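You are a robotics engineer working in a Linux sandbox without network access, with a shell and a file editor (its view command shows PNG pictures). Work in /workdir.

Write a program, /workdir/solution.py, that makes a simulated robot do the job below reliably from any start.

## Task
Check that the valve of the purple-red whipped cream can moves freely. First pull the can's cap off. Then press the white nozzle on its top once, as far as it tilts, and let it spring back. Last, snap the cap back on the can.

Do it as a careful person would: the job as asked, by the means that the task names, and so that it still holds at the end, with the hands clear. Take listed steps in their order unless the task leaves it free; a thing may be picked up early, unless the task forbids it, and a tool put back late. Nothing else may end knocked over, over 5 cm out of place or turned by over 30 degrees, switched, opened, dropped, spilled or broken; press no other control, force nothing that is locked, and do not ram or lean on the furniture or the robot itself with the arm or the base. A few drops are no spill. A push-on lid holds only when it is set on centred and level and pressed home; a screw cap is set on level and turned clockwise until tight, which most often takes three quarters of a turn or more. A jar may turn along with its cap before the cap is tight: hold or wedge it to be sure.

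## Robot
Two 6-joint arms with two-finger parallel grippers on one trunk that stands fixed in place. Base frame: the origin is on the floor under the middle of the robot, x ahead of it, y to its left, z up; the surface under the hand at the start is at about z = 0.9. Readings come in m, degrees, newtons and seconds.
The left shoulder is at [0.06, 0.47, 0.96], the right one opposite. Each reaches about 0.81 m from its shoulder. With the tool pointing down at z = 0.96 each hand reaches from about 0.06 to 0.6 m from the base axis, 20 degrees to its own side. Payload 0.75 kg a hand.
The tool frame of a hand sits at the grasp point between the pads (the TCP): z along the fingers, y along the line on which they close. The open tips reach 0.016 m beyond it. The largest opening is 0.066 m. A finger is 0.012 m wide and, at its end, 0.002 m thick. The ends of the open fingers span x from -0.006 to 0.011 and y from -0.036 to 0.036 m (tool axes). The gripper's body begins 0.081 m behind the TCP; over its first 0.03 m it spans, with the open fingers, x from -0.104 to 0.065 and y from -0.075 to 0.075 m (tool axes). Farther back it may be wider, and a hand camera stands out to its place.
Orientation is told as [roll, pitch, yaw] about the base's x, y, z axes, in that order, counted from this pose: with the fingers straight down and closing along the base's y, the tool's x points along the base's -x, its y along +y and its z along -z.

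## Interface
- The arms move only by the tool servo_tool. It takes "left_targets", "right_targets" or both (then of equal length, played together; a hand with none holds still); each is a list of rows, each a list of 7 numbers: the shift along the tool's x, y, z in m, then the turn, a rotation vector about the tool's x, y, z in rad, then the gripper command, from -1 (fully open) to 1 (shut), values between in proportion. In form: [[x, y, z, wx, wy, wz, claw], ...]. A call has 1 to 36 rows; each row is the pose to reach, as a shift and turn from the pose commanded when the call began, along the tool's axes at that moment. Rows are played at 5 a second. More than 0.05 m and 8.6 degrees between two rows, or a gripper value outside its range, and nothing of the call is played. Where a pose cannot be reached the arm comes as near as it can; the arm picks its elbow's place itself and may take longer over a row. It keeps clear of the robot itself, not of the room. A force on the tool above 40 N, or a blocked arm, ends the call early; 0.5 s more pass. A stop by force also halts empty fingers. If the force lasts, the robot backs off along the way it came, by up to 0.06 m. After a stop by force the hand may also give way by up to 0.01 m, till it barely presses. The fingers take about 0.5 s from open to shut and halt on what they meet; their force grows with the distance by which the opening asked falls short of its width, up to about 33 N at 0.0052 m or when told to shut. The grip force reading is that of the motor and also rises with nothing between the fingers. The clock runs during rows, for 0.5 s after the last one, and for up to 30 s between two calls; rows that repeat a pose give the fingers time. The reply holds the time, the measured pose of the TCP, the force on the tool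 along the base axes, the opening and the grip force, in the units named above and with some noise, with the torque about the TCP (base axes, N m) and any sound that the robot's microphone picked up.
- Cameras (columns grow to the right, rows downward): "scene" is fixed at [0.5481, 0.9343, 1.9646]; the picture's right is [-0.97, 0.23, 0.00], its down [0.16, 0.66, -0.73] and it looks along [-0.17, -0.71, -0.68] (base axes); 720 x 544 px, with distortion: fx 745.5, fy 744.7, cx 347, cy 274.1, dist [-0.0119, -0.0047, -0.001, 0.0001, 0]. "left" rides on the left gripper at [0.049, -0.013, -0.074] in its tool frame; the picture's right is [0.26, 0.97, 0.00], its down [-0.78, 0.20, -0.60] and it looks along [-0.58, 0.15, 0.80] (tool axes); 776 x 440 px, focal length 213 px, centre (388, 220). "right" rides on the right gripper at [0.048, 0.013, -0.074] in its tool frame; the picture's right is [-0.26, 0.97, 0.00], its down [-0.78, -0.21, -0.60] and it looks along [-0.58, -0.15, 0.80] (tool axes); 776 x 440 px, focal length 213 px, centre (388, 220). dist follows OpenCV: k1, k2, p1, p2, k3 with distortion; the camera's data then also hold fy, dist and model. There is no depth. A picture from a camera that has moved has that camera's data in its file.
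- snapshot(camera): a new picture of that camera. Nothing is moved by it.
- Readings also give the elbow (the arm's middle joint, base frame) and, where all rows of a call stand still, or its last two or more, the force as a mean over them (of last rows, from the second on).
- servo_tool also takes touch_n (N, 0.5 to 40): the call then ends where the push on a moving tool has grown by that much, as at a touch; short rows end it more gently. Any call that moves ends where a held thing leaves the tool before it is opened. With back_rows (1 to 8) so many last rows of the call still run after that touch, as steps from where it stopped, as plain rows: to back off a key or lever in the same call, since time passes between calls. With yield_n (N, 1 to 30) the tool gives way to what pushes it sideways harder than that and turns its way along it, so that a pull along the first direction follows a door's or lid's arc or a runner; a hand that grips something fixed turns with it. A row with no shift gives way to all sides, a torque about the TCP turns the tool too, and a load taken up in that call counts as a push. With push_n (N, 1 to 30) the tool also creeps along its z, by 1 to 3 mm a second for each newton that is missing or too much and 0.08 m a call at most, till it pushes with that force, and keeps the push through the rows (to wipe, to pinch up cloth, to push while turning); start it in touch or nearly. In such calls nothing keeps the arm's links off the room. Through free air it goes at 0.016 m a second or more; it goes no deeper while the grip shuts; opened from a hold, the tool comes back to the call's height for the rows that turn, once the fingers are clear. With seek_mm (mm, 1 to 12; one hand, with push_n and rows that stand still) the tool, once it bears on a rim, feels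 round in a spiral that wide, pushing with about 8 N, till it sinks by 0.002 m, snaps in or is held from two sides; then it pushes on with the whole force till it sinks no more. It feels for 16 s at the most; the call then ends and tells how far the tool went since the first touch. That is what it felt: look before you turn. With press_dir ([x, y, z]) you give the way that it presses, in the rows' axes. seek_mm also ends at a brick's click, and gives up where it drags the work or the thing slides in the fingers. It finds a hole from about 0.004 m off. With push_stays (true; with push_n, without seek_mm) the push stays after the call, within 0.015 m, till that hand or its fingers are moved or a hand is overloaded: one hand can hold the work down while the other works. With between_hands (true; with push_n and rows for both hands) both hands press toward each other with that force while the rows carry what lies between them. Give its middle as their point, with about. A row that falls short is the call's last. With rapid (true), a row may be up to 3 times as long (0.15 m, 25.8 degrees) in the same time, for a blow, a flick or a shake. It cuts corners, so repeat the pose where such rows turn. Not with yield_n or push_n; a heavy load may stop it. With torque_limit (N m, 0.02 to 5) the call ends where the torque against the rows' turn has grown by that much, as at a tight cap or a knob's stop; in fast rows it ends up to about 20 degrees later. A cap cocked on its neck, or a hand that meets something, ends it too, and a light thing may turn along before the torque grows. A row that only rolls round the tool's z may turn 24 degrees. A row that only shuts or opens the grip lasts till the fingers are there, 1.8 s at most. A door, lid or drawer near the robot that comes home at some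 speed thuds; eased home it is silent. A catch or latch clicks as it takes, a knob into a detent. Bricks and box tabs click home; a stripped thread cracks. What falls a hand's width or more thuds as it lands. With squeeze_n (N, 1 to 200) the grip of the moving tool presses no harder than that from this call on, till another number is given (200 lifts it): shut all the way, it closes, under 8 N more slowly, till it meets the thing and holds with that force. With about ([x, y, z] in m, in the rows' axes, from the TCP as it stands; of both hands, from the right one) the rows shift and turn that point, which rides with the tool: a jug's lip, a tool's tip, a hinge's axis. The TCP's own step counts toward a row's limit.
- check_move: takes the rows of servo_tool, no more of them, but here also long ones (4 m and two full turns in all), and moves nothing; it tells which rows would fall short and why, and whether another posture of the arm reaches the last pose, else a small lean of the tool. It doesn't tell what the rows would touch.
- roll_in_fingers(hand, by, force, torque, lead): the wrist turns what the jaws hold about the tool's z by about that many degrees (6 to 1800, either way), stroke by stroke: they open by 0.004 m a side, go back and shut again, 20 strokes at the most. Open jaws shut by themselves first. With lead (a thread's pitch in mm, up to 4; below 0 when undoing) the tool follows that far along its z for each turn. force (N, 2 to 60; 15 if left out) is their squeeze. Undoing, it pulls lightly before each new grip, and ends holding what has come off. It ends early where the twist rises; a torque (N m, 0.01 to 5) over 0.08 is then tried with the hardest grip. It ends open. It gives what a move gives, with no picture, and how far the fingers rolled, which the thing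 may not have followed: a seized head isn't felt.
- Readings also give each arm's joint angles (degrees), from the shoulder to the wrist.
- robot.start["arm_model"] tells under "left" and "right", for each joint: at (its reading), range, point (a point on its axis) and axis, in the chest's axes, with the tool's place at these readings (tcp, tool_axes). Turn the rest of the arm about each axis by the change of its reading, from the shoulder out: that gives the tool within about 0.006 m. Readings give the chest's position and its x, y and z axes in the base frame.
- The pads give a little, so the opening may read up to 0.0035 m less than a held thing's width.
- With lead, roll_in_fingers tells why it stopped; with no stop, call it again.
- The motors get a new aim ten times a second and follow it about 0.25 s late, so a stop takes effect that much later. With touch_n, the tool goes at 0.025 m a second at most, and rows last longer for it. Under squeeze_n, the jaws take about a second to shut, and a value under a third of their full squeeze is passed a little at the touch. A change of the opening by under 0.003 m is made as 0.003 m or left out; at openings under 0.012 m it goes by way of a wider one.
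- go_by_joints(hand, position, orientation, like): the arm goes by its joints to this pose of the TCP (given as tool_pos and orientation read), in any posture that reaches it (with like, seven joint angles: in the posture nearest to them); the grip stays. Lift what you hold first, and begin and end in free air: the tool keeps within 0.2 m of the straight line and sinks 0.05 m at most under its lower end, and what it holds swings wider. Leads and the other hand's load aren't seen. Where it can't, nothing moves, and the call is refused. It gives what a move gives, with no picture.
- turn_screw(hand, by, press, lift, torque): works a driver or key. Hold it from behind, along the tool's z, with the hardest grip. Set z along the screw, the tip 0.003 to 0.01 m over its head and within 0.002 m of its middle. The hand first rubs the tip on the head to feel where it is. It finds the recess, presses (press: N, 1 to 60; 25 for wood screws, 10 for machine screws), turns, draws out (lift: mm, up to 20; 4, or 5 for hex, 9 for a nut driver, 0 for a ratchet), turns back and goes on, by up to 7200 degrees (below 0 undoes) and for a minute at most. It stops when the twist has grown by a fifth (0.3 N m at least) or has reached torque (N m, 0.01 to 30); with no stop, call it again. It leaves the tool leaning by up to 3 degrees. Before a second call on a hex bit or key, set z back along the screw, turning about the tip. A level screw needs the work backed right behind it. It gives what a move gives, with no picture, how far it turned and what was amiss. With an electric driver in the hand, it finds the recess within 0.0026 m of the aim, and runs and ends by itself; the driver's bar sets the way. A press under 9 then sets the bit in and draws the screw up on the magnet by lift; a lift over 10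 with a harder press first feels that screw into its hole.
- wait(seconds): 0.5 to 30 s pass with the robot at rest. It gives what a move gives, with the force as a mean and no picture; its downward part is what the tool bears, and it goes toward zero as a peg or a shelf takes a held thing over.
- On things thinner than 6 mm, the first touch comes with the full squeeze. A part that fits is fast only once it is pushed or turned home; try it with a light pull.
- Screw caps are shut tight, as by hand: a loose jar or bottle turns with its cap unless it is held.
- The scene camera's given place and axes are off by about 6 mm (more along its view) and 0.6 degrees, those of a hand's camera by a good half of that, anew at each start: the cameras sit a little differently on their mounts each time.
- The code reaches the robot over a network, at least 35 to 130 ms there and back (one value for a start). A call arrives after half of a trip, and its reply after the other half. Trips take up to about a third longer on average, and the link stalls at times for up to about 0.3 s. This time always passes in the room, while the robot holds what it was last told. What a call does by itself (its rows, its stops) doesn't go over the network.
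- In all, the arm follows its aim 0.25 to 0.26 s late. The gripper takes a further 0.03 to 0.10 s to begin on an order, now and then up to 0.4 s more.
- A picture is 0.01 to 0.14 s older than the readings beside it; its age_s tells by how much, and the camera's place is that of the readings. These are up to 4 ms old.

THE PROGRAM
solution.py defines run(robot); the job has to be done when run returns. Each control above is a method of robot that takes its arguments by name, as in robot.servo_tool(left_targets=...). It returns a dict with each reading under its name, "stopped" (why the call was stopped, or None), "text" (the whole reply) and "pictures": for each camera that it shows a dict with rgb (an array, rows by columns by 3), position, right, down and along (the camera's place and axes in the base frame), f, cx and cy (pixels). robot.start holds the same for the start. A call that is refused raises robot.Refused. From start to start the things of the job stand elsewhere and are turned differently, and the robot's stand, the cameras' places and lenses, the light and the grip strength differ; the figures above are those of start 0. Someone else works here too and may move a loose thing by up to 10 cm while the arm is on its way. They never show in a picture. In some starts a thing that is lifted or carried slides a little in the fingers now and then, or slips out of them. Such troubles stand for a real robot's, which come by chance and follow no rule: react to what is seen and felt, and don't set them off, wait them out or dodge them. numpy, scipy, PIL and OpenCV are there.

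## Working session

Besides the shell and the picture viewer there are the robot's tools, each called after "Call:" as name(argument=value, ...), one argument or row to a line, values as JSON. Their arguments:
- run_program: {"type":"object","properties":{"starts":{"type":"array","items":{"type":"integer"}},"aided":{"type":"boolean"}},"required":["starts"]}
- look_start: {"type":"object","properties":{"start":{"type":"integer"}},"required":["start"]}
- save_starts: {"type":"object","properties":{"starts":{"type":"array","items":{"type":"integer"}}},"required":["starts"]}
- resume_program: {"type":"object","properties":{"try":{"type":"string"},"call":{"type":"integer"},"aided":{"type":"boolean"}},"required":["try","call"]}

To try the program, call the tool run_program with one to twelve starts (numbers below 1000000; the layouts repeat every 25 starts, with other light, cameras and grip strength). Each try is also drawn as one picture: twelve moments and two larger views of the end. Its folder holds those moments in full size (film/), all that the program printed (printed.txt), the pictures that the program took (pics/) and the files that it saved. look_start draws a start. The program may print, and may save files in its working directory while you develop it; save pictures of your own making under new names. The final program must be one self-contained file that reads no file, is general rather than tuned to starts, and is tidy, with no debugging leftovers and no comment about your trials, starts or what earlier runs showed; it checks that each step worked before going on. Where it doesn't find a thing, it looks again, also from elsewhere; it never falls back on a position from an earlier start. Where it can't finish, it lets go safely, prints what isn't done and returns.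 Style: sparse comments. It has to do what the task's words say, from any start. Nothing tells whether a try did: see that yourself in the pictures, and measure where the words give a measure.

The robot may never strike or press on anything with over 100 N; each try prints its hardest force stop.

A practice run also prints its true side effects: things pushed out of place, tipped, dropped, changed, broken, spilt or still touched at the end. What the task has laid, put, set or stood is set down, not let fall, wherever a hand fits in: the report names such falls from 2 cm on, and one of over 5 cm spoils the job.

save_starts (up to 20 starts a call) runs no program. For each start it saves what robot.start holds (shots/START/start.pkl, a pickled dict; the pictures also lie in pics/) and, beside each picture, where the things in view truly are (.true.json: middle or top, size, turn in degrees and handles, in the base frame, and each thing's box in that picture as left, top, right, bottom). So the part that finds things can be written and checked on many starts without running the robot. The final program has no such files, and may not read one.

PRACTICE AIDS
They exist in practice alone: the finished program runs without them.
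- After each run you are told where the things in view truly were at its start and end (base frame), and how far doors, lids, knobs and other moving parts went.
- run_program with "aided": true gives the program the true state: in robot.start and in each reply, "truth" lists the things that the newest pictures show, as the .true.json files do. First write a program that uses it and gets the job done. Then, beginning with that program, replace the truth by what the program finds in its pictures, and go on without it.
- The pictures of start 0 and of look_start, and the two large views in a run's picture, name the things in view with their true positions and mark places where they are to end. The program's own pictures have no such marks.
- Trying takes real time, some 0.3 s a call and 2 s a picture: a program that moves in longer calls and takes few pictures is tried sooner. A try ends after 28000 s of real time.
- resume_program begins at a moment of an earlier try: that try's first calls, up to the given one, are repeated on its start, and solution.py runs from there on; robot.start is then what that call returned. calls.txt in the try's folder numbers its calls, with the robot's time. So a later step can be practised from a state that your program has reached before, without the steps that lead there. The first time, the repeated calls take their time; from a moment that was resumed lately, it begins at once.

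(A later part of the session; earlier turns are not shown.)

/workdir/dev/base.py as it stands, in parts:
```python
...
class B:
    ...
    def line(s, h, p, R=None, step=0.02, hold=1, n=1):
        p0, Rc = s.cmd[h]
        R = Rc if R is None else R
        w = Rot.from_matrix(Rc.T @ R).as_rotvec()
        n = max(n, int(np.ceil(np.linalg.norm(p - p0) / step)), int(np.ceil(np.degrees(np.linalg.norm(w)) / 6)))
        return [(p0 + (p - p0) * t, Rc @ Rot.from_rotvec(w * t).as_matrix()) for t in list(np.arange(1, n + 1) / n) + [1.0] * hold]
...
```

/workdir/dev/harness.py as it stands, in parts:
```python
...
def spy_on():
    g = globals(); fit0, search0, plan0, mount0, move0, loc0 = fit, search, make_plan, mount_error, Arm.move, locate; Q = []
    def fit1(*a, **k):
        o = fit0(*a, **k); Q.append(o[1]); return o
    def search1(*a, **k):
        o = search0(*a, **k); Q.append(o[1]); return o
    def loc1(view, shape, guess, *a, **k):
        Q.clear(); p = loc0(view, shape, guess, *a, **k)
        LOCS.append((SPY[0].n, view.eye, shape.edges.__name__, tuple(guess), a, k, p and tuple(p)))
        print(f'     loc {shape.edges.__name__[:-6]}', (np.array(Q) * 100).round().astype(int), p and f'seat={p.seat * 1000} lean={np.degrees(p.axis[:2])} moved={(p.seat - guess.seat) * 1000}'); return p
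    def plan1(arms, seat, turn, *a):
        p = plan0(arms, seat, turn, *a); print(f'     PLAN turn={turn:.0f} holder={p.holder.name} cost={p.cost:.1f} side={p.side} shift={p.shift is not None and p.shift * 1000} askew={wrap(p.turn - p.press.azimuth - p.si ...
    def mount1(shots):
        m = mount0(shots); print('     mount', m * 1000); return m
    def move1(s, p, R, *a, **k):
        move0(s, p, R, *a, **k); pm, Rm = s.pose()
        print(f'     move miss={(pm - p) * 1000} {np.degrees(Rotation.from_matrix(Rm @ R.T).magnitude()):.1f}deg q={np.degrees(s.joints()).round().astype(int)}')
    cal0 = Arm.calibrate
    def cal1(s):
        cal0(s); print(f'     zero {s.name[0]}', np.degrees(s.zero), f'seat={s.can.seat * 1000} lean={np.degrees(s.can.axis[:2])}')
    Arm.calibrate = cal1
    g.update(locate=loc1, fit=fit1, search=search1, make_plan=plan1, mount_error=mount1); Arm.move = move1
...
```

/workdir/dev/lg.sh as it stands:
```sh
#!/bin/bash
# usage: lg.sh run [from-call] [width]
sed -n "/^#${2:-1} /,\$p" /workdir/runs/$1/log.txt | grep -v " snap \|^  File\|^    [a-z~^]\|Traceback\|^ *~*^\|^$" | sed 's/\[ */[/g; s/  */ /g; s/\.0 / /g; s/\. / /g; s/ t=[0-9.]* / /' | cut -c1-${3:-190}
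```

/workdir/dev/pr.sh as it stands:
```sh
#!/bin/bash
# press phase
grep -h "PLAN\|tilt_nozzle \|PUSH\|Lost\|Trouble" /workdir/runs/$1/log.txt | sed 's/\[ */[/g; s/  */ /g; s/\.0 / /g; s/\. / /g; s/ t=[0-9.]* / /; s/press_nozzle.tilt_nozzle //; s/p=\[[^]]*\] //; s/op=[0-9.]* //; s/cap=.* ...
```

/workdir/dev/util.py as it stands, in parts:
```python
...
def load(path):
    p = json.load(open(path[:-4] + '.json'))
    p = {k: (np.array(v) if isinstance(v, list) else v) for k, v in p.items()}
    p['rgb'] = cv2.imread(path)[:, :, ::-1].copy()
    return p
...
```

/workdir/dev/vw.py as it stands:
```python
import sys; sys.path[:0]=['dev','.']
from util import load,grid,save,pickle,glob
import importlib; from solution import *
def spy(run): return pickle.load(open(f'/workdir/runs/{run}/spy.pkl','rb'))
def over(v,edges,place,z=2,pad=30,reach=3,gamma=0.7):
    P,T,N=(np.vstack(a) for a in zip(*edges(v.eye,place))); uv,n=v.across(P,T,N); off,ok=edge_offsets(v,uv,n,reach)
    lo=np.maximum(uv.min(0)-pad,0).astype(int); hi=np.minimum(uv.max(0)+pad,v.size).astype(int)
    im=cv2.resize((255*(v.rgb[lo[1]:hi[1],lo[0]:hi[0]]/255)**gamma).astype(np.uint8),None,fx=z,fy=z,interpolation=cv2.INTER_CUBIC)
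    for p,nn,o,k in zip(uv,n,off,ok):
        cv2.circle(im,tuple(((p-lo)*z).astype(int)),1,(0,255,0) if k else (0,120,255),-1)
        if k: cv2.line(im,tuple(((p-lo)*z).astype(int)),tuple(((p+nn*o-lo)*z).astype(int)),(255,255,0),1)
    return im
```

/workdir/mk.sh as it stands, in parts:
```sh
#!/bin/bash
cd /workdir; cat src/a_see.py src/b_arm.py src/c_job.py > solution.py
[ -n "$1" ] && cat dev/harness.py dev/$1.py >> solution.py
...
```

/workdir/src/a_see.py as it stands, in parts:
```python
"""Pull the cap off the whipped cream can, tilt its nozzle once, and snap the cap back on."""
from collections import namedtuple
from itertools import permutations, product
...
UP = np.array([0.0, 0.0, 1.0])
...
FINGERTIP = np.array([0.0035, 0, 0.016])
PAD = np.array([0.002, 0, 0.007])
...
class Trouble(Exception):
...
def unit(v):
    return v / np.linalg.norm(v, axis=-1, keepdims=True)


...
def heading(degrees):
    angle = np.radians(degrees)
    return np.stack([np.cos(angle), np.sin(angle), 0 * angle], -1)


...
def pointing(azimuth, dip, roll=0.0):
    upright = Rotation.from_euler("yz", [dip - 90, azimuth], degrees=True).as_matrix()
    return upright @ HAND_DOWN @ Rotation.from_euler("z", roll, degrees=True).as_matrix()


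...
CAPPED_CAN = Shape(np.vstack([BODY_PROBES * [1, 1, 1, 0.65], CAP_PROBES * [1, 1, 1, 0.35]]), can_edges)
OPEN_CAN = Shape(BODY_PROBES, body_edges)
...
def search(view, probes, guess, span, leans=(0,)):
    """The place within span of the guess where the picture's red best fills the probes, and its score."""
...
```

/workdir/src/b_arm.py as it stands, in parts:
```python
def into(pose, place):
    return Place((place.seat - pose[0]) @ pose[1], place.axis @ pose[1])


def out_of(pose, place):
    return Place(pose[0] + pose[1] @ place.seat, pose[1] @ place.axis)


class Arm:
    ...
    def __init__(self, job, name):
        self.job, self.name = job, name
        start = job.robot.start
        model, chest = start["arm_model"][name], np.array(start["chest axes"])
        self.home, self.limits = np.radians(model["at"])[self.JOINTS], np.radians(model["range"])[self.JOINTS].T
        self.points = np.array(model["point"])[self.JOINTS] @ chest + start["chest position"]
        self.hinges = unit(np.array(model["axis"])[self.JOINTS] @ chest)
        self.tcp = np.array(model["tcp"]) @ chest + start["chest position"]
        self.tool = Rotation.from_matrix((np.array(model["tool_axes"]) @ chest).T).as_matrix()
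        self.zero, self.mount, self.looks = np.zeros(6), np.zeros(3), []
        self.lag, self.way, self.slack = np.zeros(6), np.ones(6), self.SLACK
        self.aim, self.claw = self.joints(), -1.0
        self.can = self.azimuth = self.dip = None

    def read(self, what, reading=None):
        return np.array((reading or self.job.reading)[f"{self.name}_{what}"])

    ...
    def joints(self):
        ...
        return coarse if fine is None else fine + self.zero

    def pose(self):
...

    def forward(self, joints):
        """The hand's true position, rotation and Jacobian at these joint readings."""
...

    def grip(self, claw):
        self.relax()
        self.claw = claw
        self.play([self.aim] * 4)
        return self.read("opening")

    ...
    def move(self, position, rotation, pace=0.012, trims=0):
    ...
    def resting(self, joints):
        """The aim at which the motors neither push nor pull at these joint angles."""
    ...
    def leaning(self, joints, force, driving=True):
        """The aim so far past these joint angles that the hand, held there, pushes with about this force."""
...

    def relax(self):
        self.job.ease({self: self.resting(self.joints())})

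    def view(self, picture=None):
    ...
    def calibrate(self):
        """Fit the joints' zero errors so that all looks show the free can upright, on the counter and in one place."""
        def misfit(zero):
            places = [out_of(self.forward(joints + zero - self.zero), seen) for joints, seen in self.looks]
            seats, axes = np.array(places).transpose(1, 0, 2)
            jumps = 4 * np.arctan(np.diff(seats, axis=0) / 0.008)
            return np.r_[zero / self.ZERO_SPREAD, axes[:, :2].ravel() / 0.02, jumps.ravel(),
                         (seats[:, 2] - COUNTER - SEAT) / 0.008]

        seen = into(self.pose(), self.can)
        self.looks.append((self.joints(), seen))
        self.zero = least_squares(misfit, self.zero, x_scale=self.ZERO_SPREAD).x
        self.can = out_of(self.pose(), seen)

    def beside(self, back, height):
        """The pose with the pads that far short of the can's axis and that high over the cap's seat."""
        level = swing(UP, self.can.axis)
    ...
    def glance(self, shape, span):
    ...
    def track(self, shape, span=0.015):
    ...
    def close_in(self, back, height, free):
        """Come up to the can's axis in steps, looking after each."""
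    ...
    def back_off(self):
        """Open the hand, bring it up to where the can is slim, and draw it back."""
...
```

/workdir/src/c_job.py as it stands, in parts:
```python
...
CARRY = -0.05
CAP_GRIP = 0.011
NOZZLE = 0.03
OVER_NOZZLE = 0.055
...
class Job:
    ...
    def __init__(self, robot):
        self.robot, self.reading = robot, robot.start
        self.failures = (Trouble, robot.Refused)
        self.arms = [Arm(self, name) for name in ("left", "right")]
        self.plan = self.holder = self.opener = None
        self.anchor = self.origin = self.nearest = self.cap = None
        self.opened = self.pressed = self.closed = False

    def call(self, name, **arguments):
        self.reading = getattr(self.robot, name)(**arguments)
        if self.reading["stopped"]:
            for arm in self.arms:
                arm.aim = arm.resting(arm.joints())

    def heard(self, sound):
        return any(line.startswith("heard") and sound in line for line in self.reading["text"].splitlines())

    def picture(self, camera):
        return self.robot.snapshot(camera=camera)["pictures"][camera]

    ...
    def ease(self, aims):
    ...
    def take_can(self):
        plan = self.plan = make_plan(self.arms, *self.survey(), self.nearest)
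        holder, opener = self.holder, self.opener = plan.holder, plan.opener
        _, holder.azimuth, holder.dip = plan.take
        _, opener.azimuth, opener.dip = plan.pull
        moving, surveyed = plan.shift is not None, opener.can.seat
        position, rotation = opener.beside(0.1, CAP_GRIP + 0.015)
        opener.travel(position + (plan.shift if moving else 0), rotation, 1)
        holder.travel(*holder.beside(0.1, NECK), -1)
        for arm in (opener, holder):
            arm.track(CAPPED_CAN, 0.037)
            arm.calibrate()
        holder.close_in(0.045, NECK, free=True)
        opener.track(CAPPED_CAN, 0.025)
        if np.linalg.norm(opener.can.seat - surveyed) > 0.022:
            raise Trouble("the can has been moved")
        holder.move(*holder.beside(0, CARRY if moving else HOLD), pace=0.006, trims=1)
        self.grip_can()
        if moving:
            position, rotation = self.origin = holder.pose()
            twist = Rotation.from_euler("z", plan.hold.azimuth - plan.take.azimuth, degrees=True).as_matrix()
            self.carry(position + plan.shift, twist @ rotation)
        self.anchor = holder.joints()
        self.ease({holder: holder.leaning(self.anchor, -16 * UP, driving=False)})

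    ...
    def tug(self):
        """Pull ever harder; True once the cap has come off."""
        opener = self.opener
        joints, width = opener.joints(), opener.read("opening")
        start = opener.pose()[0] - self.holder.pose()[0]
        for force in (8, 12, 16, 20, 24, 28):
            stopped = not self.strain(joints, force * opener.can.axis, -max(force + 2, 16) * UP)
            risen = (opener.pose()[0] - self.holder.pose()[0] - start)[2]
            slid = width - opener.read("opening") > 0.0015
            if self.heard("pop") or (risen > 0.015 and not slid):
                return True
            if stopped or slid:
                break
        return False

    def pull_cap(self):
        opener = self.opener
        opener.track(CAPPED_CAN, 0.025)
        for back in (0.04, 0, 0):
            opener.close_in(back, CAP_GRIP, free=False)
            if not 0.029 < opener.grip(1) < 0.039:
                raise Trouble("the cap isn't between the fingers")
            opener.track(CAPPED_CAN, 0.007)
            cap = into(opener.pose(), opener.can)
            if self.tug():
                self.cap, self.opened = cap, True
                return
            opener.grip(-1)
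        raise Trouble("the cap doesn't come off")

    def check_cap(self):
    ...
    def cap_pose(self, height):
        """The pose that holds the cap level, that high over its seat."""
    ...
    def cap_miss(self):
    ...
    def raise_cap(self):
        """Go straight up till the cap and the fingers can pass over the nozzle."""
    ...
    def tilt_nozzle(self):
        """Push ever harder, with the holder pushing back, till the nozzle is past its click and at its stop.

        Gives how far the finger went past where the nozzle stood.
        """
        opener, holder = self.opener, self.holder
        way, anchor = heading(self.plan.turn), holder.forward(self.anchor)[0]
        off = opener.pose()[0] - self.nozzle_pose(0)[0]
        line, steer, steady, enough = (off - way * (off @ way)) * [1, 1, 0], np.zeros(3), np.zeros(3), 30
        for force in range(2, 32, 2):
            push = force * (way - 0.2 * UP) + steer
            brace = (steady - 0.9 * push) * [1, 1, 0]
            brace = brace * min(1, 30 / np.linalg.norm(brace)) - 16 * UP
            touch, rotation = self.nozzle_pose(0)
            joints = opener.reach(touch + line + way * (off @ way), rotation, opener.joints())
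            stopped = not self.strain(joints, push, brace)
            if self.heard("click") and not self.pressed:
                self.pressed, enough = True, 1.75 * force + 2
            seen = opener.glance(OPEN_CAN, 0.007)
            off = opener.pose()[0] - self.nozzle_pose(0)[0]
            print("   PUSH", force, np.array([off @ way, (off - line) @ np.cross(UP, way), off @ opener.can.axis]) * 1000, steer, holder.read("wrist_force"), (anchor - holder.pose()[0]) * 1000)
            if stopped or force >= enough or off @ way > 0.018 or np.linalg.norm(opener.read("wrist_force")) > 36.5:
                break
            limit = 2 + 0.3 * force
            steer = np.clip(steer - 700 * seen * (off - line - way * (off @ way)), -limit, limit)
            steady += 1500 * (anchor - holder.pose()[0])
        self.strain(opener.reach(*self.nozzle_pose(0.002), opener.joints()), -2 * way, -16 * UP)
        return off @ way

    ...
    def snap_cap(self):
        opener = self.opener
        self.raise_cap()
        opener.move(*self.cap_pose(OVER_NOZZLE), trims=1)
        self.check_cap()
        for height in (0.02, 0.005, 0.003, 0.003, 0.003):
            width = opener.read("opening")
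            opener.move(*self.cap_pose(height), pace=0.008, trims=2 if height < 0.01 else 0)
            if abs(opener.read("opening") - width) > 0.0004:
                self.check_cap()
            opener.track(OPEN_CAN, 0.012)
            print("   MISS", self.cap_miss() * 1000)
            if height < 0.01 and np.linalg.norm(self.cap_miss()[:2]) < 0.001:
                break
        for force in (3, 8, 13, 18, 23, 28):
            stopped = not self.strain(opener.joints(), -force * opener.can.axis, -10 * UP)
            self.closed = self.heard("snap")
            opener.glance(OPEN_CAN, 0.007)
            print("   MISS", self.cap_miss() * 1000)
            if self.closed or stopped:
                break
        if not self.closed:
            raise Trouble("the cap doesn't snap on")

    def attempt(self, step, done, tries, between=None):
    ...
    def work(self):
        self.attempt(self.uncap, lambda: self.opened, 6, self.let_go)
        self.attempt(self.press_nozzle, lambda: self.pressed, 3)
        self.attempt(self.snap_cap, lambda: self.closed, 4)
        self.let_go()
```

```bash
cd /workdir && dev/lg.sh 023_start7 1 200 | head -60
```

```text
#2 survey/travel l p=[297.5 17.3 1124.1] F=[-4 9 -2] op=66 can=[379 -115 984]/0/-12 cap=[379 -115 1088]/0/-12 
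#3 survey/travel r p=[264.1 -249.8 1124.5] F=[8 8 9] op=66 can=[379 -115 984]/0/-12 cap=[379 -115 1088]/0/-12 
 mount [-0.2 -2 2.5]
 loc can [90 89 89 89 22] seat=[383.1 -100.1 1057.3] lean=[5.2 3.3] moved=[10.6 30.4 -7.2]
 zero l [-0 -0.1 -0.3 -4 0.4 -2.7] seat=[394.3 -94 1061.8] lean=[0.2 0.5]
 mount [2 -1 3.5]
 loc can [74 89 89 90 89] seat=[391.6 -119.4 1068.5] lean=[2.2 -3.3] moved=[19.1 11.1 4 ]
 zero r [0 0 0.1 -2.5 0.6 -1.7] seat=[395.6 -126.5 1064.4] lean=[0.1 -0.2]
 loc can [84 89 89 88 21] seat=[376.4 -121.1 1065.8] lean=[0.1 -0 ] moved=[-18.6 -10.8 2.7]
 PLAN turn=-12 holder=left cost=0.6 side=-1 shift=False askew=5 [0.1 -60 0 ] [0.1 -60 0 ] [0.1 47.1 42 ] [0.3 63.1 38 ]
#7 take_can/travel r p=[319.2 -199.6 1094.9] F=[-6 -4 -2] op=66 can=[379 -115 984]/0/-12 cap=[379 -115 1088]/0/-12 
#8 take_can/travel l p=[345.9 1.4 1065.8] F=[1 -2 7] op=66 can=[379 -115 984]/0/-12 cap=[379 -115 1088]/0/-12 
 loc can [77 87 87 87 62] seat=[385.2 -120.6 1063.7] lean=[0.6 -0.5] moved=[-10.4 5.9 -0.7]
 zero r [-0 0.1 -0.3 0.9 1 -6.8] seat=[375.9 -111.9 1065.8] lean=[0.2 -0.3]
 loc can [87 93 93 93 93] seat=[402.1 -98.2 1059.9] lean=[1.1 -1.4] moved=[7.8 -4.2 -1.9]
 zero l [-0 0 0.4 -4.6 -1.6 -2.3] seat=[399 -98 1062.4] lean=[0.4 -0.4]
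#11 close_in/move l p=[381.2 -48.6 1064.6] F=[-10 14 -1] op=66 can=[379 -115 984]/0/-12 cap=[379 -115 1088]/0/-12 
 move miss=[0.8 1.2 -4.5] 0.6deg q=[59 19 102 3 -29 4]
 loc can [79 92 92 92 92] seat=[398.9 -99 1063.2] lean=[0.7 -0.8] moved=[-0.1 -1 0.8]
 zero l [-0 0.1 0.3 -4.6 -1.7 -2.4] seat=[399.1 -99.5 1064.3] lean=[0.5 -0.7]
#13 close_in/move l p=[399.7 -90.4 1068.4] F=[-8 17 0] op=66 can=[379 -115 984]/0/-12 cap=[379 -115 1088]/0/-12 
#14 close_in/move l p=[400.8 -91.1 1070.5] F=[-11 16 0] op=66 can=[379 -115 984]/0/-12 cap=[379 -115 1088]/0/-12 
#15 close_in/move l p=[403.4 -89.6 1067.7] F=[1 1 3] op=66 can=[379 -115 984]/0/-12 cap=[379 -115 1088]/0/-12 
 move miss=[2.3 0.9 -2.2] 0.8deg q=[59 26 89 2 -22 5]
 loc can [65 84 84 84 84] seat=[399.3 -100 1065 ] lean=[0.7 -0.4] moved=[0.2 -0.5 0.7]
 zero l [-0 0.1 0.2 -4.6 -1.8 -2.5] seat=[399.4 -100.3 1065.3] lean=[0.5 -0.4]
#17 close_in/move l p=[400.3 -91.7 1068.5] F=[-2 4 4] op=66 can=[379 -115 984]/0/-12 cap=[379 -115 1088]/0/-12 
#18 close_in/move l p=[400.8 -92.1 1073.6] F=[-3 4 -7] op=66 can=[379 -115 984]/0/-12 cap=[379 -115 1088]/0/-12 
#19 close_in/move l p=[401.1 -91.6 1073.4] F=[6 -13 1] op=66 can=[379 -115 984]/0/-12 cap=[379 -115 1088]/0/-12 
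 move miss=[-0.7 -0.7 2.8] 0.6deg q=[59 26 89 1 -23 6]
 loc can [65 81 81 81 81] seat=[399.4 -99.9 1065.4] lean=[0.5 -0.2] moved=[-0.1 0.4 0.1]
 zero l [-0 0.2 0.2 -4.6 -1.8 -2.5] seat=[399.4 -100 1065.5] lean=[0.4 -0.2]
#21 close_in/move l p=[402 -90.4 1072.4] F=[8 -13 0] op=66 can=[379 -115 984]/0/-12 cap=[379 -115 1088]/0/-12 
#22 close_in/move l p=[401.7 -90.6 1070.9] F=[6 -11 -2] op=66 can=[379 -115 984]/0/-12 cap=[379 -115 1088]/0/-12 
 move miss=[0.1 -0.1 0.3] 0.0deg q=[59 26 89 2 -23 5]
 loc can [64 81 81 81 81] seat=[399.3 -100.1 1065.4] lean=[0.4 -0.3] moved=[-0.1 -0.1 -0.1]
 zero l [-0 0.2 0.2 -4.6 -1.8 -2.6] seat=[399.3 -100.2 1065.5] lean=[0.3 -0.3]
 loc can [80 82 82 82 82] seat=[375.8 -111.8 1065.9] lean=[0.2 -0.4] moved=[-0.1 0.1 0.1]
 NOTE uncap Trouble('the can has been moved')
 move miss=[0 0 0.] 0.0deg q=[44 -24 120 7 37 -4]
#25 back_off/move r p=[305.7 -219.6 1100.2] F=[8 10 4] op=66 can=[379 -115 984]/0/-12 cap=[379 -115 1088]/0/-12 
 move miss=[3.4 -0.3 5.7] 1.7deg q=[43 -30 124 7 37 -5]
 move miss=[0 0 0.] 0.0deg q=[59 26 89 2 -23 5]
#26 back_off/move l p=[343.5 18.6 1071.4] F=[9 -14 -3] op=66 can=[379 -115 984]/0/-12 cap=[379 -115 1088]/0/-12 
 move miss=[0.7 1.1 1 ] 0.9deg q=[58 6 120 1 -34 5]
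#28 survey/travel l p=[285.1 9 1104.1] F=[1 0 -10] op=66 can=[379 -115 984]/0/-12 cap=[379 -115 1088]/0/-12 
#29 survey/travel r p=[266.6 -249.7 1118.9] F=[3 1 -9] op=66 can=[379 -115 984]/0/-12 cap=[379 -115 1088]/0/-12 
 mount [0 -2 2.5]
 loc can [95 92 92 92 28] seat=[399.7 -99.4 1065.4] lean=[-0.5 0.9] moved=[27.2 31.1 0.9]
 zero l [-0 -0.1 -0.1 -4.2 -0.3 -2.7] seat=[396 -96.3 1063.6] lean=[0.4 0.3]
 mount [1.5 -2.5 4 ]
 loc can [72 89 90 90 90] seat=[378.6 -111.7 1063.7] lean=[-0.1 -0.4] moved=[6.1 18.8 -0.8]
 zero r [-0 0 -0.1 -2.5 1.1 -1.7] seat=[394.3 -127.3 1062.6] lean=[-0 -0.4]
 loc can [84 89 89 88 20] seat=[377.1 -118.6 1067.4] lean=[0.1 -0 ] moved=[-18 -6.8 4.3]
 PLAN turn=-12 holder=left cost=0.7 side=-1 shift=False askew=5 [0.2 -60.1 0 ] [0.2 -60.1 0 ] [0.1 46.9 42 ] [0.3 62.9 38 ]
#33 take_can/travel r p=[319.1 -199.5 1093.8] F=[-3 -1 2] op=66 can=[379 -115 984]/0/-12 cap=[379 -115 1088]/0/-12 
#34 take_can/travel l p=[347.7 -1.3 1067.4] F=[2 -2 8] op=66 can=[379 -115 984]/0/-12 cap=[379 -115 1088]/0/-12 
 loc can [79 87 87 88 63] seat=[384.4 -120.8 1062.3] lean=[0.7 -0.5] moved=[-9.9 6.5 -0.3]
 zero r [-0 0.1 -0.4 1 1.2 -6.9] seat=[375.6 -111.8 1064.4] lean=[0.2 -0.4]
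 loc can [87 93 93 93 93] seat=[401.6 -98.1 1061.9] lean=[0.9 -1.2] moved=[5.6 -1.8 -1.7]
```

```bash
cd /workdir && cat dev/util.py | head -60; cat > dev/t10.py <<'E'
exec(open('/workdir/src/a_see.py').read())
np.set_printoptions(precision=1, suppress=True)
for grip in (0.011,0.015):
  for pdip,dip in ((34,38),(42,38),(26,48),(42,28),(34,48),(34,28)):
    side=1
    Rp=pointing(0,pdip); cap_axis=UP@Rp; cap_seat=PAD-grip*cap_axis
    R=pointing(0,dip,-side*18); way=heading(side*80)
    finger=FINGERTIP+[0,side*(0.034/2+0.0076),-0.015]
    p=0.03*UP-(0.0065-0.008)*way-R@finger
    ax=R@cap_axis; seat=p+R@cap_seat
    u=unit(np.cross(ax,[1,0,0])); v=np.cross(ax,u); a=np.radians(np.arange(0,360,5))
    rim=seat+0.0172*(np.outer(np.cos(a),u)+np.outer(np.sin(a),v))
    r=np.linalg.norm(rim[:,:2],axis=1); i=r.argmin(); j=rim[:,2].argmin()
    print(grip,pdip,dip,'nearest rim r,z',r[i]*1000,rim[i,2]*1000,'lowest r,z',r[j]*1000,rim[j,2]*1000)
E
python3 dev/t10.py | sed 's/\(\.[0-9]\)[0-9]\{3,\}/\1/g'
```

```text
import numpy as np, cv2, json, pickle, glob, os
def load(path):
    p = json.load(open(path[:-4] + '.json'))
    p = {k: (np.array(v) if isinstance(v, list) else v) for k, v in p.items()}
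    p['rgb'] = cv2.imread(path)[:, :, ::-1].copy()
    return p
def start(i): return pickle.load(open(f'/workdir/shots/{i}/start.pkl', 'rb'))
def truth(i):
    th = {}
    for c in ['scene', 'left', 'right']:
        for t in json.load(open(f'/workdir/shots/{i}/pics/000_{c}.true.json'))['things']: th.setdefault(t['name'], t)
    return th
def grid(ims, n):
    h = max(i.shape[0] for i in ims); w = max(i.shape[1] for i in ims)
    ims = [cv2.copyMakeBorder(i, 0, h - i.shape[0], 0, w - i.shape[1], 0) for i in ims]
    while len(ims) % n: ims.append(np.zeros_like(ims[0]))
    return np.vstack([np.hstack(ims[i:i + n]) for i in range(0, len(ims), n)])
def save(name, rgb): cv2.imwrite('/workdir/pics/' + name, rgb[:, :, ::-1])
def overlay(v, marks, z=3, pad=25, reach=3):
    from vis import find_edges
    P, uv, n, off, ok, _ = find_edges(v, marks, reach)
    lo = np.maximum(uv.min(0) - pad, 0).astype(int); hi = np.minimum(uv.max(0) + pad, v.red.shape[::-1]).astype(int)
    im = cv2.resize(v.rgb[lo[1]:hi[1], lo[0]:hi[0]].astype(np.uint8), None, fx=z, fy=z, interpolation=cv2.INTER_CUBIC)
    for p, nn, o, k in zip(uv, n, off, ok):
        cv2.circle(im, tuple(((p - lo) * z).astype(int)), 1, (0, 255, 0) if k else (0, 120, 255), -1)
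        if k: cv2.line(im, tuple(((p - lo) * z).astype(int)), tuple(((p + nn * o - lo) * z).astype(int)), (255, 255, 0), 1)
    return im
0.011 34 38 nearest rim r,z 9.5 19.1 lowest r,z 15.2 18.3
0.011 42 38 nearest rim r,z 9.9 18.5 lowest r,z 10.1 18.5
0.011 26 48 nearest rim r,z 8.6 18.8 lowest r,z 24.8 14.1
0.011 42 28 nearest rim r,z 10.8 19.2 lowest r,z 12.9 18.8
0.011 34 48 nearest rim r,z 8.8 18.1 lowest r,z 22.9 15.4
0.011 34 28 nearest rim r,z 10.2 19.7 lowest r,z 10.2 19.7
0.015 34 38 nearest rim r,z 10.4 15.0 lowest r,z 15.6 14.4
0.015 42 38 nearest rim r,z 10.9 14.6 lowest r,z 11.1 14.6
0.015 26 48 nearest rim r,z 9.4 14.6 lowest r,z 24.5 10.5
0.015 42 28 nearest rim r,z 12.1 15.5 lowest r,z 13.9 15.1
0.015 34 48 nearest rim r,z 9.5 14.4 lowest r,z 22.8 11.7
0.015 34 28 nearest rim r,z 11.3 15.8 lowest r,z 11.3 15.8
```

```bash
cd /workdir && dev/pr.sh 023_start6 | cut -c1-220; dev/pr.sh 023_start16 | cut -c1-220; cat dev/sm.py
```

```text
 PLAN turn=-138 holder=right cost=0.5 side=-1 shift=False askew=-7 [0.2 55.7 -10 ] [0.2 55.7 -10 ] [0.1 -43.3 42 ] [0.1 -51.3 38 ]
#47 l F=[14 -6 7] can=[448 94 984]/0/-142 noz=0.9,-0.9  PUSH 2 [-0.2 0.7 -0.4] [0 0 0.] [-1 0.3 12.3] [-0.2 1 -0.1]
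#49 l F=[15 -5 7] can=[448 94 984]/0/-142 noz=2.8,-1.1  PUSH 4 [0.7 0.7 -0.3] [-0.3 0.4 0.3] [-1.7 -2.5 14.4] [-0.2 1 0 ]
#51 l F=[19 -6 10] can=[448 94 984]/0/-142 noz=4.5,-1.8  PUSH 6 [1.9 0.8 -0.6] [-0.7 0.7 0.5] [-3.1 -4.7 16 ] [-0.2 0.9 0 ]
#53 l F=[4 5 -4] can=[448 94 984]/0/-142 noz=6.6,-1  PUSH 8 [3 0.3 -0.9] [-1 1.2 0.9] [-9.2 -13.2 16.4] [-0.2 0.8 0 ]
#55 l F=[14 1 4] can=[448 94 984]/0/-142 noz=8.2,-1  PUSH 10 [4.1 0.3 -0.3] [-1.2 1.3 1.6] [-8.7 -13.3 15.8] [-0.2 0.7 0 ]
#57 l F=[22 -3 10] can=[448 94 984]/0/-142 noz=10.4,-1.6 ['heard: click']  PUSH 12 [5.3 0.7 -0.5] [-1.3 1.5 1.8] [-10 -16.7 14.5] [-0.1 0.6 0 ]
#59 l F=[24 1 9] can=[447 94 984]/0/-142 noz=12.0,-2.2  PUSH 14 [6.2 0.8 -0.1] [-1.6 1.8 2.1] [-11 -17 16.8] [-0.1 0.6 0 ]
#61 l F=[21 4 5] can=[447 94 984]/0/-142 noz=13.4,-2.4  PUSH 16 [7.1 1.1 -0.1] [-2 2.3 2.2] [-11.2 -15.6 14.9] [-0.1 0.5 0 ]
#63 l F=[28 3 10] can=[447 95 984]/1/-141 noz=14.0,-2.4  PUSH 18 [7.4 1 -0.3] [-2.5 2.9 2.4] [-14.9 -20.6 14.9] [0.7 0.2 0 ]
#65 l F=[30 3 11] can=[447 95 984]/1/-141 noz=14.0,-1.9  PUSH 20 [7.3 0.6 -0.5] [-3 3.4 2.6] [-16.2 -17.1 16.1] [1.2 -0.2 -0.1]
#67 l F=[5 0 1] can=[447 95 984]/1/-140 noz=3.1,0.4 stopped in row 3 (right hand): the force on the tool passed its limit at 40 N (the readings are from after the stop); the commanded pose is now the 
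#69 l F=[-10 7 -8] can=[447 94 984]/1/-140 noz=0.0,-0 
 PLAN turn=60 holder=right cost=1.6 side=1 shift=False askew=9 [0.5 70.1 0 ] [0.5 70.1 0 ] [0.1 -53.4 42 ] [0.7 -29.4 38 ]
#52 l F=[7 -18 7] can=[403 -2 984]/0/59 noz=1.4,0.3  PUSH 2 [0.3 -0.6 -0 ] [0 0 0.] [1.4 0.8 14.8] [-0.2 0.1 0.2]
#54 l F=[4 -16 3] can=[403 -2 984]/0/59 noz=3.4,-0.3  PUSH 4 [0.9 0 -1.1] [-0.4 0.2 0 ] [-0.4 3.2 14.3] [-0.2 0.1 0.2]
#56 l F=[7 -26 8] can=[403 -2 984]/0/59 noz=5.1,-0.2  PUSH 6 [1.9 0 -1.2] [-0.4 0.2 0.8] [4.9 7.3 14.7] [-0.2 0.1 0.2]
#58 l F=[6 -31 9] can=[403 -2 984]/0/59 noz=7.2,-1.8  PUSH 8 [3 1.1 -0.7] [-0.4 0.2 1.7] [5.3 6.2 14.2] [-0.1 0 0.2]
#60 l F=[3 -28 7] can=[403 -2 984]/0/59 noz=9.1,-1 ['heard: click']  PUSH 10 [4.3 0.7 -0.9] [0.3 -0.2 2.1] [8.9 11 15.6] [-0.1 -0.2 0.2]
#62 l F=[2 -24 4] can=[403 -2 984]/0/59 noz=11.3,-0.3  PUSH 12 [5.8 0.4 -0.9] [0.7 -0.4 2.8] [9.9 10.1 14.5] [-0.2 -0.3 0.1]
#64 l F=[1 -34 9] can=[403 -2 984]/0/59 noz=12.9,-0.5  PUSH 14 [7.2 1.3 0.5] [1 -0.6 3.4] [9.5 11.3 13 ] [-0.1 -0.3 0.1]
#66 l F=[-6 -20 -1] can=[402 -2 984]/0/59 noz=14.0,0.1  PUSH 16 [7.7 1.1 0.5] [1.8 -1 3.1] [9.6 13.7 11.7] [0.1 -0.4 0.1]
#68 l F=[-8 -23 2] can=[402 -2 984]/0/59 noz=14.0,0.2  PUSH 18 [8 1.2 0.7] [2.5 -1.4 2.8] [11.5 15.4 13.6] [0.4 -0.7 0.2]
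#70 l F=[-4 2 0] can=[402 -1 984]/1/59 noz=3.7,-1.8 stopped in row 3 (left hand): the force on the tool passed its limit at 40 N (the readings are from after the stop); the commanded pose is now the m
#72 l F=[-8 22 -9] can=[402 -2 984]/0/59 noz=0.0,0 
"""one-line summaries of runs"""
import sys,re,os; sys.path[:0]=['dev','.']
from vw import *
np.set_printoptions(precision=1,suppress=True,linewidth=200)
for d in sorted(glob.glob(f'runs/{sys.argv[1]}_*'),key=lambda d:int(d.split('start')[1])):
    log=open(d+'/log.txt').read(); L=log.splitlines()
    def F(l): return np.linalg.norm([float(x) for x in re.search(r'F=\[([^]]*)\]',l).group(1).split()])
    op=lambda l: re.search(r'op=([0-9.]+)',l).group(1)
    pick=lambda w:[l for l in L if l.startswith('#') and re.search(w,l.split(' t=')[0]) and ' snap ' not in l]
    tug=pick('tug'); tilt=pick('tilt_nozzle'); snap=pick(r'snap_cap \w|push_home'); grips=pick('grip [lr]$')
    click=[i for i,l in enumerate(tilt) if 'click' in l]
    P=[l for l in L if 'PUSH' in l]; M=[[float(x) for x in re.search(r'\[([^]]*)\]',l).group(1).split()] for l in L if 'MISS' in l]
    caps=np.array([[float(x) for x in re.search(r'\[([^]]*)\]',l).group(1).split()] for l in L if ' CAP' in l])
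    out=f"{d.split('start')[1]:>4} grips={[op(l) for l in grips if float(op(l))<65.3]} tug={len(tug)} click={click} steps={len(P)} Fmax={max([F(l) for l in tilt],default=0):.0f} push={len(snap)}"
    if snap: out+=f" op={op(snap[-1])} miss={np.round(np.linalg.norm(np.array(M)[-len(snap)-1:,:2],axis=1),1)}"
    out+=f" heard={[re.sub('heard: ','',h) for h in re.findall(r'heard: [a-z ,]+',log)]}"
    if len(caps): out+=f' slid={np.round(np.linalg.norm(np.diff(caps,axis=0),axis=1)).astype(int)}'
    if 'shift=[' in log: out+=' SHIFT'
    print(out.replace("'",''))
    for l in L:
        if re.search(r'Lost|Trouble|Error|Refused|stopped|blocked|left the tool|NOTE|Not done',l) and not l.startswith('    '): print('       ',l[:200])
```

```bash
cd /workdir && cat > dev/pp.py <<'E'
import sys,re,glob,numpy as np
for d in sorted(sum((glob.glob(f'runs/{r}_*') for r in sys.argv[1:]),[]),key=lambda d:int(d.split('start')[1])):
    L=open(d+'/log.txt').read().split('\n'); out=[]
    for l in L:
        if l.startswith('#') and 'noz=' in l and 'tilt_nozzle' in l:
            noz=re.search(r'noz=(-?[\d.]+)',l).group(1); c='c' if 'click' in l else ''; c+='!' if 'stopped' in l else ''
        if 'PUSH' in l:
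            v=re.findall(r'-?\d+\.?\d*',l); out.append(f'{v[0]}{c}:{float(v[1]):.1f}/{float(noz):.0f}' if float(noz)<12 else f'{v[0]}{c}:{float(v[1]):.1f}/{noz}')
    print(d[5:].replace('start',''),' '.join(out[2:]))
E
python3 dev/pp.py 022 023
```

```text
022_0 6:3.7/4 8:5.6/8 10c:6.8/10 12:8.6/13.2 14:8.8/14.0 16:8.9/14.0 18:8.9/14.0 20:9.1/14.0
022_1 6:4.6/3 8:4.0/5 10:4.6/7 12:5.4/8 14c:6.1/9 16:6.4/11 18:7.6/12.3 20:8.0/14.0 22:8.2/14.0 24:8.2/14.0 26:8.2/14.0 28:8.1/14.0
022_3 6:2.9/6 8:4.0/8 10c:5.3/10 12:6.6/12.2 14:7.7/14.0 16:7.8/14.0 18:8.1/14.0 20:8.1/14.0
023_6 6:1.9/4 8:3.0/7 10:4.1/8 12c:5.3/10 14:6.2/12.0 16:7.1/13.4 18:7.4/14.0 20:7.3/14.0 22!:1.2/3
023_7 
023_8 6:1.8/4 8:3.1/6 10c:4.2/8 12:5.8/10 14:7.1/12.5 16:8.1/14.0 18:7.8/14.0 20:7.9/14.0
023_9 6c:3.1/9 8:3.4/9 10:4.3/11 12:6.4/12.1 14:7.8/14.0
023_10 6:2.4/4 8:2.9/5 10:4.6/7 12c:5.5/9 14:7.3/12.4 16:7.7/13.1 18:8.3/14.0 20:8.3/14.0 22:8.6/14.0 24:8.7/14.0
023_11 6:5.7/8 8c:7.2/11 10:9.1/13.7 12:9.0/14.0 14:9.2/14.0 16:9.2/14.0
023_12 6:4.8/5 8:6.2/7 10c:7.1/9 12:8.1/11 14:9.2/12.6 16:10.0/14.0 18:9.8/14.0 20:9.7/14.0
023_14 6:1.3/3 8:1.9/4 10:3.0/6 12c:4.6/8 14:5.3/9 16:5.7/10 18:6.1/11 20:6.7/12.4 22:7.9/14.0 24:7.7/14.0
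023_16 6:1.9/5 8:3.0/7 10c:4.3/9 12:5.8/11 14:7.2/12.9 16:7.7/14.0 18:8.0/14.0 20!:2.2/4
023_18 6:5.1/8 8c:7.6/12 10:8.9/14.0 12:8.5/14.0 14:8.8/14.0 16:8.7/14.0
023_19 6:3.4/5 8:5.2/7 10c:6.6/10 12:8.1/12.7 14:8.8/14.0 16:9.0/14.0 18:9.0/14.0 20:8.9/14.0
023_20 6:3.2/5 8:4.1/7 10c:5.8/10 12:7.0/13.0 14:7.8/14.0 16:8.0/14.0 18:8.1/14.0 20:8.8/14.0
022_22 6:1.8/5 8:3.2/4 10:5.8/7 12c:7.2/10 14:8.6/12 16:9.9/13.9
```

```bash
cd /workdir && cp -r src dev/src_v3 && python3 - <<'E'
import re
def sub(path, old, new):
    s=open(path).read(); assert s.count(old)==1,(path,old,s.count(old)); open(path,'w').write(s.replace(old,new))
B='src/b_arm.py'; C='src/c_job.py'
sub(B,'''    def grip(self, claw):
        self.relax()
''','''    def grip(self, claw, weight=0):
        self.relax(weight)
''')
sub(B,'''    def relax(self):
        self.job.ease({self: self.resting(self.joints())})
''','''    def relax(self, weight=0):
        self.job.ease({self: self.leaning(self.joints(), -weight * UP, driving=False)})
''')
sub(B,'''        """Fit the joints' zero errors so that all looks show the free can upright, on the counter and in one place."""
        def misfit(zero):
            places = [out_of(self.forward(joints + zero - self.zero), seen) for joints, seen in self.looks]
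            seats, axes = np.array(places).transpose(1, 0, 2)
''','''        """Fit the joints' zero errors so that all looks show the free can upright, on the counter and in one place."""
        def places(zero):
            found = [out_of(self.forward(joints + zero - self.zero), seen) for joints, seen in self.looks]
            return np.array(found).transpose(1, 0, 2)

        def misfit(zero):
            seats, axes = places(zero)
''')
sub(B,'''        self.can = out_of(self.pose(), seen)

''','''        self.can = out_of(self.pose(), seen)
        self.drift = np.linalg.norm(places(self.zero)[0] - self.can.seat, axis=1).max()

''')
sub(B,'''        self.zero, self.mount, self.looks = np.zeros(6), np.zeros(3), []
''','''        self.zero, self.mount, self.looks, self.drift = np.zeros(6), np.zeros(3), [], 0.0
''')
sub(C,'CAP_GRIP = 0.011','CAP_GRIP = 0.015')
sub(C,'''        self.opened = self.pressed = self.closed = False
''','''        self.opened, self.pressed, self.capped = False, False, True
''')
sub(C,'''        if self.reading["stopped"]:
            for arm in self.arms:
                arm.aim = arm.resting(arm.joints())

    def heard(self, sound):
        return any(line.startswith("heard") and sound in line for line in self.reading["text"].splitlines())
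''','''        if self.reading["stopped"]:
            for arm in self.arms:
                arm.aim = arm.resting(arm.joints())
        for sound in self.sounds():
            self.capped = {"pop": False, "snap": True}.get(sound, self.capped)

    def sounds(self):
        return re.findall(r"[a-z]+", " ".join(re.findall(r"^heard(.*)", self.reading["text"], re.MULTILINE)))
''')
sub('src/a_see.py','from collections import','import re\nfrom collections import')
sub(C,'''        moving, surveyed = plan.shift is not None, opener.can.seat
''','''        moving = plan.shift is not None
''')
sub(C,'''        opener.track(CAPPED_CAN, 0.025)
        if np.linalg.norm(opener.can.seat - surveyed) > 0.022:
            raise Trouble("the can has been moved")
''','''        if min(arm.drift for arm in self.arms) > 0.015:
            raise Trouble("the can has been moved")
''')
sub(C,'''            if self.heard("pop") or (risen > 0.015 and not slid):
                return True
            if stopped or slid:
                break
        return False

    def pull_cap(self):
        opener = self.opener
        opener.track(CAPPED_CAN, 0.025)
        for back in (0.04, 0, 0):
            opener.close_in(back, CAP_GRIP, free=False)
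            if not 0.029 < opener.grip(1) < 0.039:
                raise Trouble("the cap isn't between the fingers")
            opener.track(CAPPED_CAN, 0.007)
            cap = into(opener.pose(), opener.can)
            if self.tug():
                self.cap, self.opened = cap, True
                return
            opener.grip(-1)
        raise Trouble("the cap doesn't come off")
''','''            if risen > 0.015 and not slid:
                self.capped = False
            if stopped or slid or not self.capped:
                break

    def take_cap(self, back):
        opener = self.opener
        opener.track(CAPPED_CAN, 0.025)
        opener.close_in(back, CAP_GRIP, free=False)
        if not 0.029 < opener.grip(1) < 0.039:
            raise Trouble("the cap isn't between the fingers")
        opener.track(CAPPED_CAN, 0.007)
        self.cap = into(opener.pose(), opener.can)

    def leave_cap(self):
        self.opener.grip(-1, weight=6)
        self.opener.relax()
        self.cap = None

    def pull_cap(self):
        for back in (0.04, 0, 0):
            self.take_cap(back)
            self.tug()
            if not self.capped:
                self.opened = True
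                return
            self.leave_cap()
        raise Trouble("the cap doesn't come off")
''')
sub(C,'"""Pull ever harder; True once the cap has come off."""','"""Pull ever harder till the cap comes off or the fingers slide."""')
sub(C,'''steady, enough = (off - way * (off @ way)) * [1, 1, 0], np.zeros(3), np.zeros(3), 30
''','''steady = (off - way * (off @ way)) * [1, 1, 0], np.zeros(3), np.zeros(3)
        depths, clicked = [-1, -1], np.inf
''')
sub(C,'''            if self.heard("click") and not self.pressed:
                self.pressed, enough = True, 1.75 * force + 2
''','''            if "click" in self.sounds() and not self.pressed:
                self.pressed, clicked = True, force
''')
sub(C,'''            if stopped or force >= enough or off @ way > 0.018 or np.linalg.norm(opener.read("wrist_force")) > 36.5:
                break
''','''            depths.append(off @ way)
            home = force > 2 * clicked + 4 or (force > 1.5 * clicked and depths[-1] - depths[-3] < 0.0004)
            if home or stopped or depths[-1] > 0.018 or np.linalg.norm(opener.read("wrist_force")) > 36.5:
                break
''')
sub(C,'''        opener = self.opener
        self.raise_cap()
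        opener.move(*self.cap_pose(OVER_NOZZLE), trims=1)
''','''        opener = self.opener
        if self.cap is None:
            self.take_cap(0.04)
        self.raise_cap()
        opener.move(*self.cap_pose(OVER_NOZZLE), trims=1)
''')
sub(C,'''            self.closed = self.heard("snap")
            opener.glance(OPEN_CAN, 0.007)
            print("   MISS", self.cap_miss() * 1000)
            if self.closed or stopped:
                break
        if not self.closed:
            raise Trouble("the cap doesn't snap on")
''','''            if self.capped or stopped:
                break
        if self.capped:
            self.leave_cap()
            opener.back_off()
        if not self.capped:
            raise Trouble("the cap doesn't snap on")
''')
sub(C,'lambda: self.closed, 4','lambda: self.capped, 4')
E
sed -i "s/    Arm.calibrate = cal1/    Arm.calibrate = cal1/; s/lean={np.degrees(s.can.axis\[:2\])}')/lean={np.degrees(s.can.axis[:2])} drift={s.drift * 1000:.1f}')/" dev/harness.py && grep -n drift dev/harness.py | cut -c1-80; grep -n "heard" runs/023_start19/calls.txt | head -3; python3 - <<'E'
import pickle
L=pickle.load(open('/workdir/runs/023_start11/spy.pkl','rb'))
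for o in L:
    if 'heard' in o.get('text',''): print(repr(o['text'][-300:])); print([k for k in o]); break
E
./mk.sh x1
```

```text
58:        cal0(s); print(f'     zero {s.name[0]}', np.degrees(s.zero), f'seat={
"2.4, 13.1]\nright_elbow: [0.1461, -0.3738, 1.2372]\nleft joints allow a turn about the tool's z of: [180.0, -170.0]\nright joints allow a turn about the tool's z of: [160.0, -180.0]\nchest position: [-0.0001, 0.0002, 0.96]\nchest axes: [[1.0, 0.0, 0.0002], [0.0, 1.0, 0.0], [-0.0002, 0.0, 1.0]]\nheard: pop"
['stopped', 'text', 'clock', 'left_tool_pos', 'left_orientation', 'left_wrist_force', 'left_mean force', 'left_ft_torque', 'left_opening', 'left_grip_force', 'left_joint angles', 'left_elbow', 'right_tool_pos', 'right_orientation', 'right_wrist_force', 'right_mean force', 'right_ft_torque', 'right_opening', 'right_grip_force', 'right_joint angles', 'right_elbow', "left joints allow a turn about the tool's z of", "right joints allow a turn about the tool's z of", 'chest position', 'chest axes', 'heard', 'truth', 'pictures']
```

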